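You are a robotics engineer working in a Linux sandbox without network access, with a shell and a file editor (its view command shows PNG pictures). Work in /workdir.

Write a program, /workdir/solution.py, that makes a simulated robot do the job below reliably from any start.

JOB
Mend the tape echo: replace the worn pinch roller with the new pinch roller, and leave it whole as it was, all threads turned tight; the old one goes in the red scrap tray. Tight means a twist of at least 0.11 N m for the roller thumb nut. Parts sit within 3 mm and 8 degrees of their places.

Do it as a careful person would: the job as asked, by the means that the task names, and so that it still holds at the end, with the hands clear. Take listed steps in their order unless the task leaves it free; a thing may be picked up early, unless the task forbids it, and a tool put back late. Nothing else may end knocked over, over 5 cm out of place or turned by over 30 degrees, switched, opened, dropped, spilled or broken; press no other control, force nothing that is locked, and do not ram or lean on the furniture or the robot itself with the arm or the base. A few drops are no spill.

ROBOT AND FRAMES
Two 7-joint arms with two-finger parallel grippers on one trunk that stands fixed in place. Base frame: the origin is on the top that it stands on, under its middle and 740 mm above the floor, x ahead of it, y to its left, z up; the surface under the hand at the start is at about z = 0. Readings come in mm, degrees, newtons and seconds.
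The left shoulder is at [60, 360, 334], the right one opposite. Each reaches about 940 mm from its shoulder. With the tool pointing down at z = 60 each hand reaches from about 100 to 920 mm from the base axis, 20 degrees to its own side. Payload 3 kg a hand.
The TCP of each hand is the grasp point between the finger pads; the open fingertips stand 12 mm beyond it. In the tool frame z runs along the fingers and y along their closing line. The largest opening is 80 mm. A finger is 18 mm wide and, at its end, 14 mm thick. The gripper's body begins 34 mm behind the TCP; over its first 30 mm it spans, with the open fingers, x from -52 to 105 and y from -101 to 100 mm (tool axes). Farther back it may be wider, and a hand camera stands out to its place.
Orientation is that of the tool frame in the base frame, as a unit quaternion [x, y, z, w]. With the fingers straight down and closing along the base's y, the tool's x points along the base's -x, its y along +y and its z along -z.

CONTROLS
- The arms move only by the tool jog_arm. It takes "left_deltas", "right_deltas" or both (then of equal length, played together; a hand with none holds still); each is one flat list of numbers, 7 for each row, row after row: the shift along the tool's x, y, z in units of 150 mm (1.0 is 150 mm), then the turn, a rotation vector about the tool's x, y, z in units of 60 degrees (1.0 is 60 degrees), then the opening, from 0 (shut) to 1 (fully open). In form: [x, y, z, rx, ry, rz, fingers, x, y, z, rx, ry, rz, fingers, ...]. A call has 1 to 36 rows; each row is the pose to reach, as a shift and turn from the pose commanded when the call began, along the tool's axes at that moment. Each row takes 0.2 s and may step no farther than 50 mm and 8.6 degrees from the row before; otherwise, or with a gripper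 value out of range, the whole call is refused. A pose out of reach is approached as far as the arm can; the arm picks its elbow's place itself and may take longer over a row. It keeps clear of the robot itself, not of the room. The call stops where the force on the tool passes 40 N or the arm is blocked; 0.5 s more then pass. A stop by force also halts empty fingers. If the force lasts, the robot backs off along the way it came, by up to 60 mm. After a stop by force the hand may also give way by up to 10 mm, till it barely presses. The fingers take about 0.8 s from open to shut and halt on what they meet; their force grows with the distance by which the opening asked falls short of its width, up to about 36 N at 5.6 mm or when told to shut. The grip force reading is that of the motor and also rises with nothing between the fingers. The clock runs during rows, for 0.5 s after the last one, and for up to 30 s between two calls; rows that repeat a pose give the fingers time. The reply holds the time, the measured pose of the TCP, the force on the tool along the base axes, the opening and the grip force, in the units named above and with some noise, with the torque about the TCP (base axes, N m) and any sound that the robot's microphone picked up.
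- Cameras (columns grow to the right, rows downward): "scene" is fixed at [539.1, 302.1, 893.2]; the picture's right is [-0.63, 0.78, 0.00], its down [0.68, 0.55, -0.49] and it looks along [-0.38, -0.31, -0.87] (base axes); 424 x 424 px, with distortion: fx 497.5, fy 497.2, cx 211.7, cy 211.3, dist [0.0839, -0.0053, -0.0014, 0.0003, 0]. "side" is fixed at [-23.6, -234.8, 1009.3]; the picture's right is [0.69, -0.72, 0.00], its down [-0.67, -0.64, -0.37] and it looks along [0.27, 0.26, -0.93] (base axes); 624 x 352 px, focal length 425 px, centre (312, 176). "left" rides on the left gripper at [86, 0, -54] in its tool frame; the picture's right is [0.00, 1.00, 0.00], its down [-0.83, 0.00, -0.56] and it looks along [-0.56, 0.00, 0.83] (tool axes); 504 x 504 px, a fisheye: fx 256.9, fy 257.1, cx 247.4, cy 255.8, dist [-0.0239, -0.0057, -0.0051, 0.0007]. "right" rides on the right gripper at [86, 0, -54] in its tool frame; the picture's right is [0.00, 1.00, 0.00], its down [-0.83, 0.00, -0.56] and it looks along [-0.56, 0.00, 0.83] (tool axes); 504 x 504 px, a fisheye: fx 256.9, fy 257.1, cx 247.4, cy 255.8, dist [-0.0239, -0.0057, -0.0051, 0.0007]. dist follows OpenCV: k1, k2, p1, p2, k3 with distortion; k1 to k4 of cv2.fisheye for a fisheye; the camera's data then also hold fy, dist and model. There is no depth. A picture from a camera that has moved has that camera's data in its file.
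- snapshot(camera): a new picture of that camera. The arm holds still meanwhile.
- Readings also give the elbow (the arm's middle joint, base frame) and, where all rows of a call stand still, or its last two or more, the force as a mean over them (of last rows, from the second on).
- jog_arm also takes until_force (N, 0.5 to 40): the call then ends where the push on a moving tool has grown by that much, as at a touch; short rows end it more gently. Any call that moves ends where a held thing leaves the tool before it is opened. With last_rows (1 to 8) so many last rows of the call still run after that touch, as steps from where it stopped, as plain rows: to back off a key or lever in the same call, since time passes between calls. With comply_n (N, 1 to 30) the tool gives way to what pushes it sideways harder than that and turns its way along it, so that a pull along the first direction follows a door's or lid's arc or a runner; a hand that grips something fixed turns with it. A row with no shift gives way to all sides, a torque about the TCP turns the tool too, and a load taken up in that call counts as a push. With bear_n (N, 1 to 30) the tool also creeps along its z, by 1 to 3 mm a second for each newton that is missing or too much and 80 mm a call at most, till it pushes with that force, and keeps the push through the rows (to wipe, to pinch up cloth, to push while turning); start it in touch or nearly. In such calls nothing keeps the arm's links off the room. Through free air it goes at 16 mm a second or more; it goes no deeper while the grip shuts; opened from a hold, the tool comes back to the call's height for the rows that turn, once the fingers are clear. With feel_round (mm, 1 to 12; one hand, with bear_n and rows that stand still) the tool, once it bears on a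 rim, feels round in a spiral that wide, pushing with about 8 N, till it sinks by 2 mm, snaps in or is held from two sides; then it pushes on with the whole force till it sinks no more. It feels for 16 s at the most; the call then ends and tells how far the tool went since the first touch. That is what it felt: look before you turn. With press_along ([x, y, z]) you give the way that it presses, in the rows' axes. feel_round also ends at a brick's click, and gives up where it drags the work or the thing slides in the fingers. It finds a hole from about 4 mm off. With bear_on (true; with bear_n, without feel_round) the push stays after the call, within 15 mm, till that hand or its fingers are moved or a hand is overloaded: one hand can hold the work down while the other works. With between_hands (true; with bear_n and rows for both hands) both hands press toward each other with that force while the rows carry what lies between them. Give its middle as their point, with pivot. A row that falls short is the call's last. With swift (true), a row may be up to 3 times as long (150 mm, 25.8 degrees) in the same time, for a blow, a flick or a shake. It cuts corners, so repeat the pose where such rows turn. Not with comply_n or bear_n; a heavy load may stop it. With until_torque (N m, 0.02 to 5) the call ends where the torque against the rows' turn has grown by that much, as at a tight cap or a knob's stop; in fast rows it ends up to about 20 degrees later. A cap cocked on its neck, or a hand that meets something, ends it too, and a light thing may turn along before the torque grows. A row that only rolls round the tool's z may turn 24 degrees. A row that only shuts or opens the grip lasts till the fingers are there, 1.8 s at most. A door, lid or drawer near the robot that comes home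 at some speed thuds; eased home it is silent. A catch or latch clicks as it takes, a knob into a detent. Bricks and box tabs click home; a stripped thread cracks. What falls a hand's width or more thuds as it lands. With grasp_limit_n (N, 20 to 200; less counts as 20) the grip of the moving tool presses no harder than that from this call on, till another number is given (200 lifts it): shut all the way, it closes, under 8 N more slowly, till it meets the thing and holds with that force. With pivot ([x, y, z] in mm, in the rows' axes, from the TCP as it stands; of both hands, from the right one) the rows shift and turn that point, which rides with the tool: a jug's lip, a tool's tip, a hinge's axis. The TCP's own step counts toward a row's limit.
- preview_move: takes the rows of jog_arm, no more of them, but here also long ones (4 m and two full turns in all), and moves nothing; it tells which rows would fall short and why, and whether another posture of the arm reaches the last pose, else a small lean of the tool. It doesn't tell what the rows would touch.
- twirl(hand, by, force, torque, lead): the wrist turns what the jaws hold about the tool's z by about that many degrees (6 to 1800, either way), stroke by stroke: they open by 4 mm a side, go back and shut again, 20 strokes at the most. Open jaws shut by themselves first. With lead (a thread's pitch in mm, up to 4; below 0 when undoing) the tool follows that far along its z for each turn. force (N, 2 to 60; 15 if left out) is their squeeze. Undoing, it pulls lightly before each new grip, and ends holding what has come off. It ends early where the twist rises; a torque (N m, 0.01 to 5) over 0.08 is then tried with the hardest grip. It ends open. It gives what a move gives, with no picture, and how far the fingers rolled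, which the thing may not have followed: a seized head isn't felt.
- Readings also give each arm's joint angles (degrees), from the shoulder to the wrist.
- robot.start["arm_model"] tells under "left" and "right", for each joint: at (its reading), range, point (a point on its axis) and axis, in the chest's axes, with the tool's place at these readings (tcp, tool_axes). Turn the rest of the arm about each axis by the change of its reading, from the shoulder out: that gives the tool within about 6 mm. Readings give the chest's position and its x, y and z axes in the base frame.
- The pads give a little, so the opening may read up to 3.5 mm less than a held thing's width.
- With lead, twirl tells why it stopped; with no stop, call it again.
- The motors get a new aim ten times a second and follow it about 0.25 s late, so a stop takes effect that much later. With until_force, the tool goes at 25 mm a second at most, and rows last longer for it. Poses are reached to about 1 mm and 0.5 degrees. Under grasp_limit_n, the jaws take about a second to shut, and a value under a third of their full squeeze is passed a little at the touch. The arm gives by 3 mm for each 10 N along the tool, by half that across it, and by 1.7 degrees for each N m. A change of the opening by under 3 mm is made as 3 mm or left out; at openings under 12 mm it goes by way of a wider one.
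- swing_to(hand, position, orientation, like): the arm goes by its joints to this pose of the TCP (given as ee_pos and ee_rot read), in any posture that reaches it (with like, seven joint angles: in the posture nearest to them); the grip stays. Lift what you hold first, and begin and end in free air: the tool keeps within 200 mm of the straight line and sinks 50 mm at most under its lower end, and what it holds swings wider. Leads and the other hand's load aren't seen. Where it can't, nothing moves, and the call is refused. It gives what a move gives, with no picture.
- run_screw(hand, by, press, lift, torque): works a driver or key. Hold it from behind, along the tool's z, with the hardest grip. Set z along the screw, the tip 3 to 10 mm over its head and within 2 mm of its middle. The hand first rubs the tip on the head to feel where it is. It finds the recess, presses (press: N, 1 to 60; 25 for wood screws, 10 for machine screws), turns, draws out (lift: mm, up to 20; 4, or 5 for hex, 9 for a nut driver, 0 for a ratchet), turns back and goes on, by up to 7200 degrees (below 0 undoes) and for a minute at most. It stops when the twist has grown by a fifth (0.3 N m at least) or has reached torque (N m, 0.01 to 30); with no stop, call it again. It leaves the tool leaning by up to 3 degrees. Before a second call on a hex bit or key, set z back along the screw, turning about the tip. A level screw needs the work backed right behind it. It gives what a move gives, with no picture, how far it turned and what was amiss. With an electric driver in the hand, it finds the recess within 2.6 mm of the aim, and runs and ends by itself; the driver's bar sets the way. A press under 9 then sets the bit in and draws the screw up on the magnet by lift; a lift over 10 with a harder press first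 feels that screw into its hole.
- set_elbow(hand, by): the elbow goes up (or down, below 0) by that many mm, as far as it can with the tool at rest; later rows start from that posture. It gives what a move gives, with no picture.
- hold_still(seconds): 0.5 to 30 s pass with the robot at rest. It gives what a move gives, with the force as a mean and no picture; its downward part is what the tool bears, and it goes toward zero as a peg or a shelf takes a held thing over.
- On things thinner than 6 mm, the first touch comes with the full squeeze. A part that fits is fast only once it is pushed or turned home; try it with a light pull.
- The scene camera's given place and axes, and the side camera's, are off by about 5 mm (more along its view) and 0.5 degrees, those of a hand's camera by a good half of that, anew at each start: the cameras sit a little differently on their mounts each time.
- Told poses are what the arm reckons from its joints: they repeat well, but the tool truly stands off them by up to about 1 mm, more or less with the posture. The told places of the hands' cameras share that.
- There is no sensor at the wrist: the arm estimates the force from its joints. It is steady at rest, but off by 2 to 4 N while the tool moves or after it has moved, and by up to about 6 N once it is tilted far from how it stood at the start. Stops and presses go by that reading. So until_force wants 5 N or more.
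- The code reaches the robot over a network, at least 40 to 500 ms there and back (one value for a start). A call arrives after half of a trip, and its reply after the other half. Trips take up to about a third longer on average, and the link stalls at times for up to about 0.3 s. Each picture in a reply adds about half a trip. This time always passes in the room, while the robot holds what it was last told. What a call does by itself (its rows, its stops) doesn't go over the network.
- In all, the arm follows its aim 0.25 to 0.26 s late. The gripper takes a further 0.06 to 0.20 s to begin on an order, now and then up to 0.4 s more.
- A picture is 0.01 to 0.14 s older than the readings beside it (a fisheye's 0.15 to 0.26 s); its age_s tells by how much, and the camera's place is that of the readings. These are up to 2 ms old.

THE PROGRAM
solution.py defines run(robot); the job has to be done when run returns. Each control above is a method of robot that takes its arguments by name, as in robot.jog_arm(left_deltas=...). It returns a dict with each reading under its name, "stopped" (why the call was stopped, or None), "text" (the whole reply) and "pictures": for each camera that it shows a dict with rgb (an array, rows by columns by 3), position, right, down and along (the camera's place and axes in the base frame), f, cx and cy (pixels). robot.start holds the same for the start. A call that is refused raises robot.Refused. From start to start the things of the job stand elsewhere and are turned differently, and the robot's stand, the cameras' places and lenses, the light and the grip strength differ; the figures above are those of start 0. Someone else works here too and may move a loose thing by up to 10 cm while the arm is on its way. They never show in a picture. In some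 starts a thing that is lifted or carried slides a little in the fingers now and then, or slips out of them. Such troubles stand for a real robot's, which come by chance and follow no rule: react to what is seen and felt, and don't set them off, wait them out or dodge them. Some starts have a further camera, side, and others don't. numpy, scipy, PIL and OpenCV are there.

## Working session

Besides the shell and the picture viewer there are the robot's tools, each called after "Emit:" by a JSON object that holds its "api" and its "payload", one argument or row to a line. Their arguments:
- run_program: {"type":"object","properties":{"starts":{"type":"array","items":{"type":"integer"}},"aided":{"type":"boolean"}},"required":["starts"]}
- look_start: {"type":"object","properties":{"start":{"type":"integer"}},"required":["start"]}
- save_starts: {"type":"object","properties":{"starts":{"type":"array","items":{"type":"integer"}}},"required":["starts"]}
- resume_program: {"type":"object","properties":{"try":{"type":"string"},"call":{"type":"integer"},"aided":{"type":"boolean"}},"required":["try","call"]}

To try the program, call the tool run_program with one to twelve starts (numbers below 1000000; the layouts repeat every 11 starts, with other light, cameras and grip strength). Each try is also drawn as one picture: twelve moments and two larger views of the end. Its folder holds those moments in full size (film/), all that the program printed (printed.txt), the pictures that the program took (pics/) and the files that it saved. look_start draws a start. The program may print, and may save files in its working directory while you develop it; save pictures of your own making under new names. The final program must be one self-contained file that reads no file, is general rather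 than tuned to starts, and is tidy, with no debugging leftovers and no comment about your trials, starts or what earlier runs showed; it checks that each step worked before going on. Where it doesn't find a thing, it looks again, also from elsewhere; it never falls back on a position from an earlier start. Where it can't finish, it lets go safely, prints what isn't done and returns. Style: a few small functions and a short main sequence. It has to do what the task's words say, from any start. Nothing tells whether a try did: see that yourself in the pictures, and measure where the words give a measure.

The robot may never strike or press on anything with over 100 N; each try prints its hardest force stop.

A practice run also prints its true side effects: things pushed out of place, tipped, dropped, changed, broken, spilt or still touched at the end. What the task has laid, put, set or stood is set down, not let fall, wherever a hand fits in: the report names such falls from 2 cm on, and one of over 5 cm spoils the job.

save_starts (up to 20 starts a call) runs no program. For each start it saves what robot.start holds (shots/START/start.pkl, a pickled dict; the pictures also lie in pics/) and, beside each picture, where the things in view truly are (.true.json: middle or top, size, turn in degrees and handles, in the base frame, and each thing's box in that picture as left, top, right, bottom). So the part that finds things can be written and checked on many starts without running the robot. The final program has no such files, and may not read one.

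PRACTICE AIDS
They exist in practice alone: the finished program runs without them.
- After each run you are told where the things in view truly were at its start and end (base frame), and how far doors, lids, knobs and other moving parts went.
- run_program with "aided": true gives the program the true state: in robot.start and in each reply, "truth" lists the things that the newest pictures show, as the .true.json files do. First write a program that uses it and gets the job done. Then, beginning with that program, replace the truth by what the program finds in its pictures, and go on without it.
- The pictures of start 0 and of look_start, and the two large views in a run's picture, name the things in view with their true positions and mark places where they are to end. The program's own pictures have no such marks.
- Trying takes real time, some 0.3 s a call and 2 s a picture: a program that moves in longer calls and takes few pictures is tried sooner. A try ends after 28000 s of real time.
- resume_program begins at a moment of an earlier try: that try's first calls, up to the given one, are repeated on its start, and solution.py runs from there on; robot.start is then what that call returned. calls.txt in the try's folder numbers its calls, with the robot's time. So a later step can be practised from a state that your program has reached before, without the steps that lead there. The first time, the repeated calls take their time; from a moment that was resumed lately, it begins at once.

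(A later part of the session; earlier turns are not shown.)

Emit:
{"api": "run_program", "payload": {
  "starts": [201,202,203,204,205,206,207,208,209,210,211,212],
  "aided": false
}}

```text
start 201: the program ran to its end; ended at 756 s after 235 calls; force stops 0; side effects: none; picture: runs/059_start201/film.png
truly, at the start (base frame, mm): tape echo middle [288.0, -97.0, 55.0], turned -119.0 degrees; new pinch roller middle [431.0, -325.0, 8.0], turned -70.0 degrees; green roller hood middle [243.0, -146.0, 101.0], turned -119.0 degrees; red scrap tray inside top [278.0, 183.0, 4.0], turned -74.0 degrees; tape echo leaflet middle [599.0, -102.0, 133.0], turned -96.0 degrees; enamel mug middle [400.0, -600.0, 40.0], turned -102.0 degrees; duct tape middle [570.0, -530.0, 24.0], turned -105.0 degrees; pen pot middle [560.0, 320.0, 49.0], turned -71.0 degrees
truly, at the end (base frame, mm): tape echo middle [288.0, -97.0, 55.0], turned -119.0 degrees; new pinch roller middle [238.0, -144.0, 84.0], turned -79.0 degrees; green roller hood middle [243.0, -146.0, 101.0], turned -119.0 degrees; worn pinch roller middle [281.0, 182.0, 12.0], turned -119.0 degrees; red scrap tray inside top [279.0, 184.0, 4.0], turned -74.0 degrees

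start 202: the program ran to its end; ended at 838 s after 272 calls; force stops 2, the hardest at 65 N; side effects: none; picture: runs/059_start202/film.png
truly, at the start (base frame, mm): tape echo middle [270.0, 69.0, 55.0], turned -75.0 degrees; new pinch roller middle [172.0, -266.0, 8.0], turned -114.0 degrees; green roller hood middle [272.0, 2.0, 101.0], turned -75.0 degrees; red scrap tray inside top [254.0, 391.0, 4.0], turned -103.0 degrees; tape echo leaflet middle [590.0, 159.0, 133.0], turned -85.0 degrees; duct tape middle [570.0, -330.0, 24.0], turned -105.0 degrees; pen pot middle [560.0, 520.0, 49.0], turned -71.0 degrees; enamel mug middle [400.0, -400.0, 40.0], turned -102.0 degrees
truly, at the end (base frame, mm): tape echo middle [270.0, 69.0, 55.0], turned -75.0 degrees; new pinch roller middle [266.0, 1.0, 84.0], turned -116.0 degrees; white roller washer middle [265.0, 1.0, 96.0], turned -73.0 degrees; roller thumb nut middle [266.0, 1.0, 107.0], turned 108.0 degrees; green roller hood middle [272.0, 2.0, 101.0], turned -75.0 degrees; worn pinch roller middle [254.0, 391.0, 12.0], turned -55.0 degrees; red scrap tray inside top [254.0, 392.0, 4.0], turned -103.0 degrees

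start 203: the program ran to its end; ended at 842 s after 253 calls; force stops 1, the hardest at 40 N; side effects: none; picture: runs/059_start203/film.png
truly, at the start (base frame, mm): tape echo middle [223.0, -35.0, 55.0], turned -92.0 degrees; new pinch roller middle [294.0, -244.0, 8.0], turned -51.0 degrees; green roller hood middle [204.0, -100.0, 101.0], turned -92.0 degrees; red scrap tray inside top [247.0, 264.0, 4.0], turned -108.0 degrees; tape echo leaflet middle [483.0, -48.0, 133.0], turned -94.0 degrees; duct tape middle [570.0, -430.0, 24.0], turned -105.0 degrees; enamel mug middle [400.0, -500.0, 40.0], turned -102.0 degrees
truly, at the end (base frame, mm): tape echo middle [223.0, -35.0, 55.0], turned -92.0 degrees; new pinch roller middle [198.0, -99.0, 84.0], turned -30.0 degrees; green roller hood middle [204.0, -100.0, 101.0], turned -92.0 degrees; worn pinch roller middle [250.0, 267.0, 12.0], turned -91.0 degrees; red scrap tray inside top [247.0, 265.0, 4.0], turned -108.0 degrees

start 204: the program ran to its end; ended at 832 s after 242 calls; force stops 1, the hardest at 56 N; side effects: none; picture: runs/059_start204/film.png
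truly, at the start (base frame, mm): tape echo middle [214.0, 14.0, 55.0], turned -100.0 degrees; new pinch roller middle [250.0, -244.0, 8.0], turned -177.0 degrees; green roller hood middle [187.0, -48.0, 101.0], turned -100.0 degrees; red scrap tray inside top [211.0, 255.0, 4.0], turned -102.0 degrees; pen pot middle [560.0, 420.0, 49.0], turned -71.0 degrees; tape echo leaflet middle [509.0, -64.0, 133.0], turned -104.0 degrees; duct tape middle [570.0, -430.0, 24.0], turned -105.0 degrees
truly, at the end (base frame, mm): tape echo middle [213.0, 14.0, 55.0], turned -100.0 degrees; new pinch roller middle [180.0, -46.0, 84.0], turned -166.0 degrees; green roller hood middle [186.0, -47.0, 101.0], turned -100.0 degrees; worn pinch roller middle [210.0, 255.0, 12.0], turned -100.0 degrees; red scrap tray inside top [211.0, 256.0, 4.0], turned -102.0 degrees

start 205: the program ran to its end; ended at 830 s after 218 calls; force stops 0; side effects: none; picture: runs/059_start205/film.png
truly, at the start (base frame, mm): tape echo middle [294.0, -243.0, 55.0], turned -85.0 degrees; new pinch roller middle [206.0, -556.0, 8.0], turned 21.0 degrees; green roller hood middle [283.0, -310.0, 101.0], turned -85.0 degrees; red scrap tray inside top [187.0, -2.0, 4.0], turned -63.0 degrees; tape echo leaflet middle [596.0, -281.0, 133.0], turned -90.0 degrees; enamel mug middle [400.0, -700.0, 40.0], turned -102.0 degrees; duct tape middle [570.0, -630.0, 24.0], turned -105.0 degrees
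truly, at the end (base frame, mm): tape echo middle [294.0, -243.0, 55.0], turned -85.0 degrees; new pinch roller middle [277.0, -310.0, 84.0], turned 33.0 degrees; green roller hood middle [283.0, -310.0, 101.0], turned -86.0 degrees; worn pinch roller middle [192.0, -1.0, 12.0], turned -85.0 degrees; red scrap tray inside top [187.0, -2.0, 4.0], turned -63.0 degrees

start 206: the program ran to its end; ended at 824 s after 255 calls; force stops 1, the hardest at 40 N; side effects: none; picture: runs/059_start206/film.png
truly, at the start (base frame, mm): tape echo middle [265.0, 26.0, 55.0], turned -107.0 degrees; new pinch roller middle [381.0, -255.0, 8.0], turned -75.0 degrees; green roller hood middle [231.0, -31.0, 101.0], turned -107.0 degrees; red scrap tray inside top [246.0, 323.0, 4.0], turned -127.0 degrees; tape echo leaflet middle [561.0, 6.0, 133.0], turned -98.0 degrees; duct tape middle [570.0, -380.0, 24.0], turned -105.0 degrees; pen pot middle [560.0, 470.0, 49.0], turned -71.0 degrees
truly, at the end (base frame, mm): tape echo middle [265.0, 26.0, 55.0], turned -107.0 degrees; new pinch roller middle [225.0, -30.0, 84.0], turned -86.0 degrees; green roller hood middle [230.0, -31.0, 101.0], turned -107.0 degrees; worn pinch roller middle [245.0, 317.0, 12.0], turned -112.0 degrees; red scrap tray inside top [246.0, 323.0, 4.0], turned -127.0 degrees

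start 207: the program ran to its end; ended at 804 s after 221 calls; force stops 0; side effects: none; picture: runs/059_start207/film.png
truly, at the start (base frame, mm): tape echo middle [284.0, -148.0, 55.0], turned -82.0 degrees; new pinch roller middle [121.0, -71.0, 8.0], turned 126.0 degrees; green roller hood middle [277.0, -215.0, 101.0], turned -82.0 degrees; red scrap tray inside top [93.0, 150.0, 4.0], turned -92.0 degrees; tape echo leaflet middle [542.0, -30.0, 133.0], turned -87.0 degrees; enamel mug middle [350.0, -550.0, 40.0], turned -102.0 degrees; duct tape middle [520.0, -480.0, 24.0], turned -105.0 degrees
truly, at the end (base frame, mm): tape echo middle [284.0, -148.0, 55.0], turned -82.0 degrees; green roller hood middle [277.0, -215.0, 101.0], turned -82.0 degrees; worn pinch roller middle [93.0, 152.0, 12.0], turned -81.0 degrees; red scrap tray inside top [93.0, 151.0, 4.0], turned -92.0 degrees

start 208: the program ran to its end; ended at 885 s after 261 calls; force stops 0; side effects: none; picture: runs/059_start208/film.png
truly, at the start (base frame, mm): tape echo middle [285.0, -98.0, 55.0], turned -68.0 degrees; new pinch roller middle [224.0, -381.0, 8.0], turned 20.0 degrees; green roller hood middle [294.0, -165.0, 101.0], turned -68.0 degrees; tape echo leaflet middle [563.0, -184.0, 133.0], turned -88.0 degrees; enamel mug middle [350.0, -600.0, 40.0], turned -102.0 degrees; duct tape middle [520.0, -530.0, 24.0], turned -105.0 degrees
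truly, at the end (base frame, mm): tape echo middle [285.0, -98.0, 55.0], turned -68.0 degrees; green roller hood middle [295.0, -165.0, 101.0], turned -68.0 degrees; worn pinch roller middle [199.0, 196.0, 12.0], turned -69.0 degrees; red scrap tray inside top [199.0, 195.0, 4.0], turned -103.0 degrees

start 209: the program ran to its end; ended at 801 s after 217 calls; force stops 0; side effects: none; picture: runs/059_start209/film.png
truly, at the start (base frame, mm): tape echo middle [210.0, -76.0, 55.0], turned -102.0 degrees; new pinch roller middle [260.0, -285.0, 8.0], turned 143.0 degrees; green roller hood middle [181.0, -136.0, 101.0], turned -102.0 degrees; red scrap tray inside top [310.0, 207.0, 4.0], turned -76.0 degrees; tape echo leaflet middle [529.0, 24.0, 133.0], turned -91.0 degrees; duct tape middle [520.0, -480.0, 24.0], turned -105.0 degrees; enamel mug middle [350.0, -550.0, 40.0], turned -102.0 degrees
truly, at the end (base frame, mm): tape echo middle [210.0, -76.0, 55.0], turned -102.0 degrees; new pinch roller middle [174.0, -135.0, 84.0], turned 167.0 degrees; green roller hood middle [180.0, -136.0, 101.0], turned -102.0 degrees; worn pinch roller middle [311.0, 208.0, 12.0], turned -103.0 degrees; red scrap tray inside top [310.0, 207.0, 4.0], turned -76.0 degrees

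start 210: the program ran to its end; ended at 720 s after 200 calls; force stops 0; side effects: none; picture: runs/059_start210/film.png
truly, at the start (base frame, mm): tape echo middle [246.0, 23.0, 55.0], turned -74.0 degrees; new pinch roller middle [204.0, -281.0, 8.0], turned 53.0 degrees; green roller hood middle [248.0, -44.0, 101.0], turned -74.0 degrees; red scrap tray inside top [274.0, 339.0, 4.0], turned -102.0 degrees; tape echo leaflet middle [560.0, 70.0, 133.0], turned -89.0 degrees; duct tape middle [520.0, -380.0, 24.0], turned -105.0 degrees; enamel mug middle [350.0, -450.0, 40.0], turned -102.0 degrees
truly, at the end (base frame, mm): tape echo middle [246.0, 23.0, 55.0], turned -74.0 degrees; new pinch roller middle [242.0, -46.0, 84.0], turned 54.0 degrees; green roller hood middle [248.0, -44.0, 101.0], turned -74.0 degrees; worn pinch roller middle [279.0, 339.0, 12.0], turned -75.0 degrees; red scrap tray inside top [274.0, 340.0, 4.0], turned -102.0 degrees

start 211: the program ran to its end; ended at 754 s after 199 calls; force stops 0; side effects: none; picture: runs/059_start211/film.png
truly, at the start (base frame, mm): tape echo middle [271.0, 105.0, 55.0], turned -84.0 degrees; new pinch roller middle [116.0, 8.0, 8.0], turned -71.0 degrees; green roller hood middle [262.0, 39.0, 101.0], turned -84.0 degrees; red scrap tray inside top [246.0, 380.0, 4.0], turned -91.0 degrees; tape echo leaflet middle [513.0, 77.0, 133.0], turned -89.0 degrees; pen pot middle [510.0, 520.0, 49.0], turned -71.0 degrees; red scrap tray middle [246.0, 380.0, 18.0], turned -91.0 degrees
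truly, at the end (base frame, mm): tape echo middle [271.0, 105.0, 55.0], turned -84.0 degrees; new pinch roller middle [256.0, 38.0, 84.0], turned -83.0 degrees; green roller hood middle [262.0, 39.0, 101.0], turned -84.0 degrees; worn pinch roller middle [246.0, 380.0, 12.0], turned -68.0 degrees; red scrap tray inside top [246.0, 380.0, 4.0], turned -91.0 degrees

start 212: the program ran to its end; ended at 753 s after 234 calls; force stops 0; side effects: none; picture: runs/059_start212/film.png
truly, at the start (base frame, mm): tape echo middle [288.0, -97.0, 55.0], turned -119.0 degrees; new pinch roller middle [431.0, -325.0, 8.0], turned -70.0 degrees; green roller hood middle [243.0, -146.0, 101.0], turned -119.0 degrees; red scrap tray inside top [278.0, 183.0, 4.0], turned -74.0 degrees; enamel mug middle [400.0, -600.0, 40.0], turned -102.0 degrees; tape echo leaflet middle [599.0, -102.0, 133.0], turned -96.0 degrees; duct tape middle [570.0, -530.0, 24.0], turned -105.0 degrees
truly, at the end (base frame, mm): tape echo middle [288.0, -97.0, 55.0], turned -119.0 degrees; new pinch roller middle [237.0, -143.0, 84.0], turned -78.0 degrees; green roller hood middle [242.0, -146.0, 101.0], turned -119.0 degrees; worn pinch roller middle [283.0, 186.0, 12.0], turned -119.0 degrees; red scrap tray inside top [279.0, 184.0, 4.0], turned -74.0 degrees
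```

```bash
cd /workdir; cmp solution.py tmp/final_059.py && echo "solution.py is the final build"; grep -n "_Spy\|log(" solution.py; for d in runs/059_*; do echo "$d: printed=[$(cat $d/printed.txt | head -c 300)]"; python - <<EOF
L=[l.split() for l in open('$d/calls.txt')]
print(''.join({'jog_arm':'.','swing_to':'S','snapshot':'o','twirl':'T','preview_move':'p','set_elbow':'E'}.get(l[3],'?') for l in L))
EOF
done
```

```text
solution.py is the final build
180:        levels = np.log(rgb * white_gripper.mean() / white_gripper + 4)
runs/059_start201: printed=[]
.So.Sooo.o.o.S.o.Sp....o...........Eop...o...TTT........Eop...o...........Eop...o...........Eo.Sp....o.....o......Eop.....o...........Eo.Sp....o.....o.......Eop...o.....o.......Eop...o.....o....T..T..T..T....Eop...o.....o..........Eo.S
runs/059_start202: printed=[]
.So.Sooo.o.o.S.op...o...........Eop...o...TTT.........Eop...o...........Eoppp...o.......Ep..op..opp..oppp...o.....o......Eo.Sppppp......o............Eo.Sp....o.....o.......Eop...o.....o.......Eop...o.....o..........Eop.o.....o....T..T..T..T....Eop...o.....o...........Eo.S
runs/059_start203: printed=[]
.So.Sooo.o.o.S.o.Sp....o............Eop...o...TTT........Eop...o...........Eop...o..........Eo.Sp....o.....o......Eo.Sp.....o.....o.......Eop...o.....o.......Eop...o.....o....T..T..T..T....Eop.....op..op..op..op...o......op..opp..op..o..............Eo.S
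runs/059_start204: printed=[]
.So.Sooo.o.o.S.o.Sp....o...........Eop...o...TTT....Ep..op..op..op...o...T.......Eop...o...........Eop...o...........Eo.Sp....o.....o......Eo.Sp.....o.....o.......Eop...o.....o.....Eop...o.....o....T..T..T..T..T....Eop...o.....o..........Eo.S
runs/059_start205: printed=[]
.So.Sooo.o.o.S.o.Sp....o...........Eop...o...TTT........Eop...o...........Eop...o.....o......Eo.Sp.....o............Eo.Sp....o.....o.......Eop...o.....o.......Eop...o.....o....T..T..T..T....Eop...o.....o...........Eo.S
runs/059_start206: printed=[]
.So.Sooo.o.o.S.o.Sp....o...........Eop...o...TTT........Eop...o...........Eop...o...........Eo.Sppppp....o.....o......Eo.Sp.....o.......Epppp..o.Sp...op..o.Sp.....o.....o.......Eop...o.....o.......Eop...o.....o....T..T..T..T....Eop...o.....o..........Eo.S
runs/059_start207: printed=[]
.So.Sooo.o.o.S.o.Sp....o...........Eop...o...TTT........Eop...o...........Eop...o...........Eo.Sp....o.....o......Eo.Sp.....o.....o.......Eop...o.....o.......Eop...o.....o....T..T..T..T....Eop...o.....o...............Eo.S
runs/059_start208: printed=[]
.So.Sooo.o.o.S.o.o.Sp....o...........Eop...o...TTT........Eop....o...........Eop...o...........Eo.Sp....o.....o......Eo.Sppppppppppppppppppppppp......o............Eop...o.....o.......Eop...o.....o.......Eop...o.....o....T..T..T..T....Eop...o.....o..........Eo.S
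runs/059_start209: printed=[]
.So.Sooo.o.o.S.o.Sp....o...........Eop...o...TTTT.......Eop....o...........Eop...o...........Eo.Sp....o.....o......Eo.Sp......o.....o.......Eop...o.....o......Eop...o.....o....T..T..T..T....Eop...o.....o..........Eo.S
runs/059_start210: printed=[]
.So.Sooo.o.o.S.o.Sp....o...........Eop...o...TTT........Eop....o...........Eo.Sp....o.....o......Eo.Sp......o.....o.......Eop...o.....o.......Eop...o.....o....T..T..T..T....Eop...o.....o..........Eo.S
runs/059_start211: printed=[]
.So.Sooo.o.o.S.o.Sp....o...........Eo.Sp....o...TTT.........Eop...o...........Eop...o.....o......Eop....o.....o.......Eop...o.....o.......Eop...o.....o....T..T..T..T....Eo.Sp....o.....o..........Eo.S
runs/059_start212: printed=[]
.So.Sooo.o.o.S.o.Sp....o...........Eop...o...TTT.......Eop...o...........Eop...o...........Eo.Sp....o.....o......Eop.....o...........Eo.Sp....o.....o.......Eop...o.....o.......Eop...o.....o....T..T..T..T....Eop...o.....o..........Eo.S
```

```bash
cd /workdir && cat > tmp/m3.py <<'EOF'
import sys, glob, cv2, numpy as np
rows = []
for spec in sys.argv[1:]:
    run, lo, hi = spec.split(':')
    fs = [f for f in sorted(glob.glob(f'runs/{run}/pics/*.png')) if int(lo) <= int(f.split('/')[-1][:3]) <= int(hi)][:6]
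    ims = []
    for f in fs:
        im = cv2.resize(cv2.imread(f)[100:460, 70:430], (270, 270))
        cv2.putText(im, run[-3:] + ' ' + f.split('/')[-1][:-4], (5, 18), 0, 0.55, (0, 255, 255), 2); ims.append(im)
    ims += [np.zeros((270, 270, 3), np.uint8)] * (6 - len(ims))
    rows.append(np.hstack(ims))
cv2.imwrite('tmp/m3.png', np.vstack(rows))
EOF
python tmp/m3.py 059_start207:160:200 059_start208:202:245 059_start202:76:115 059_start204:44:85 059_start206:128:172
```

```text
(no output)
```

View /workdir/tmp/m3.png

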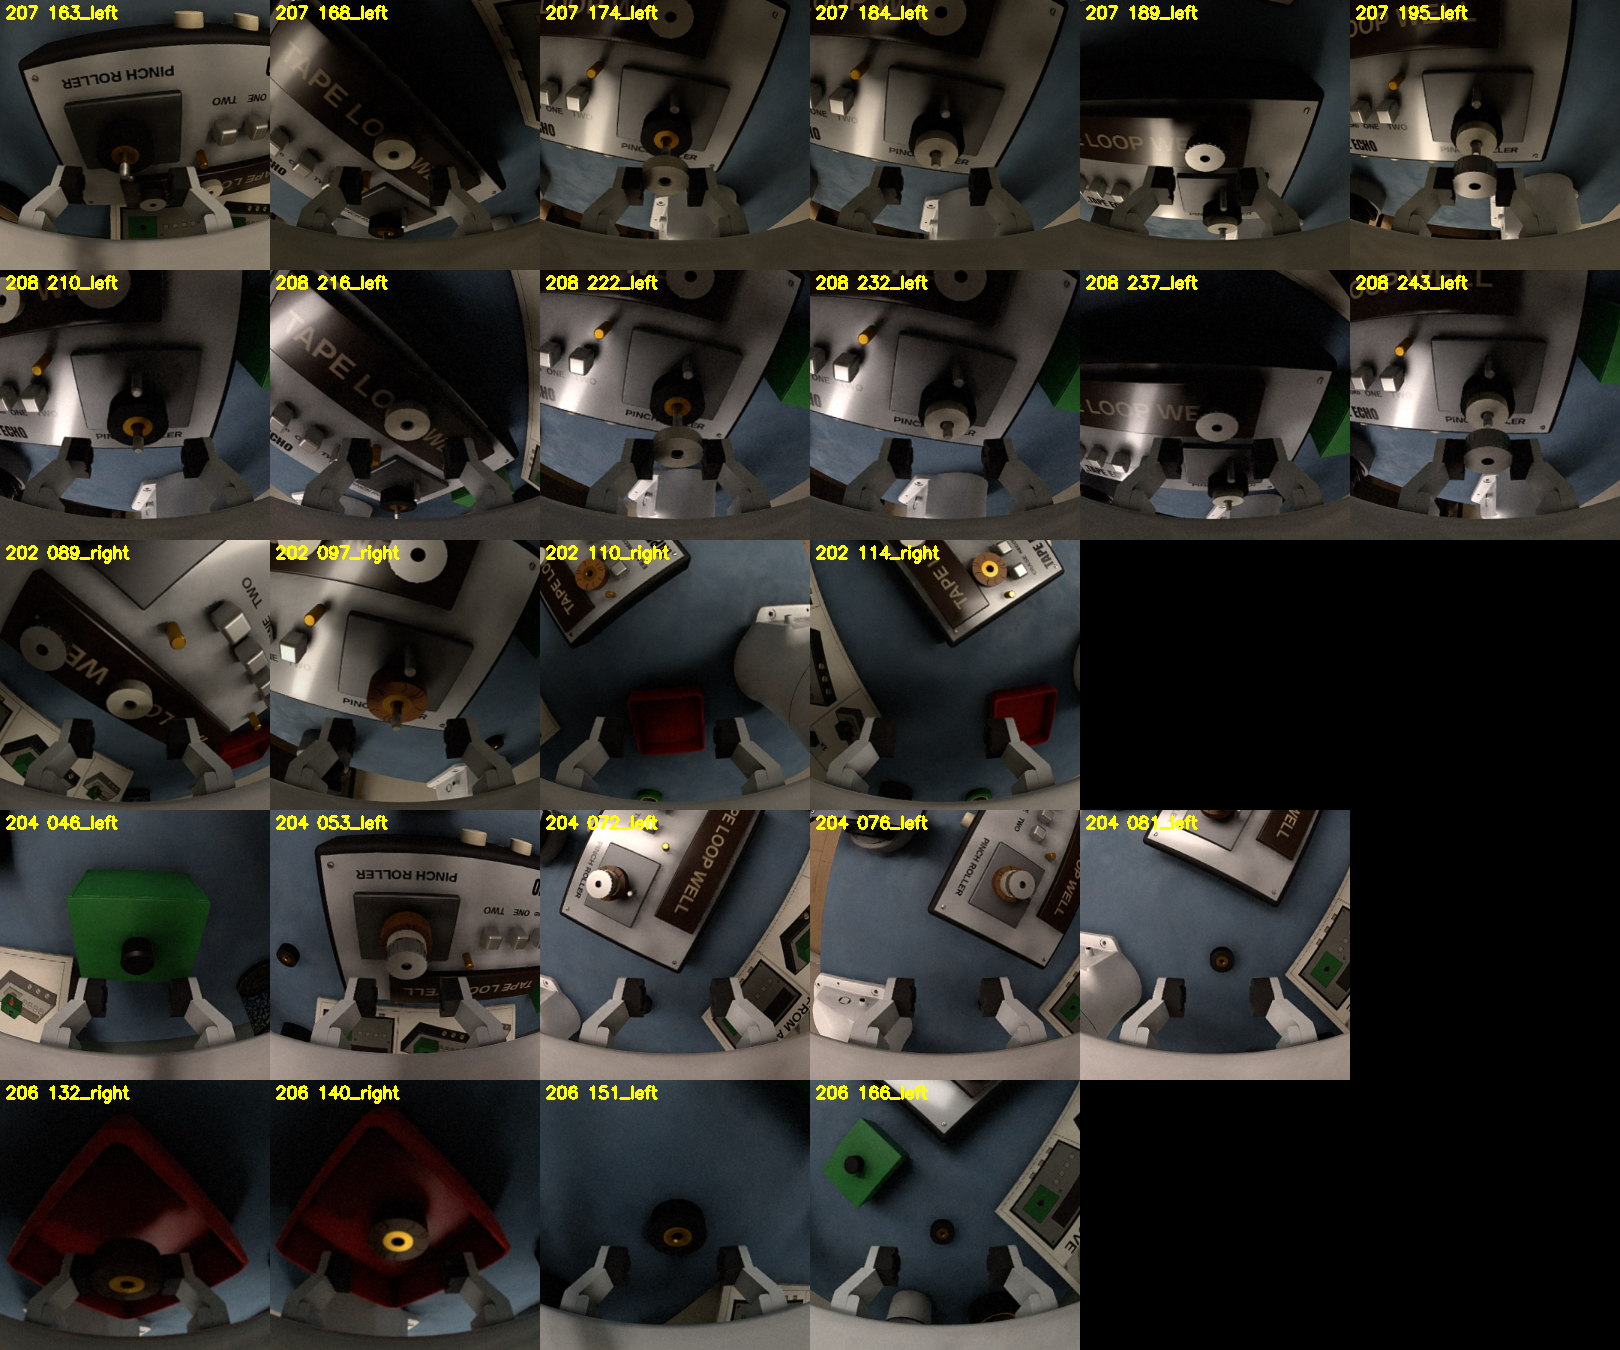

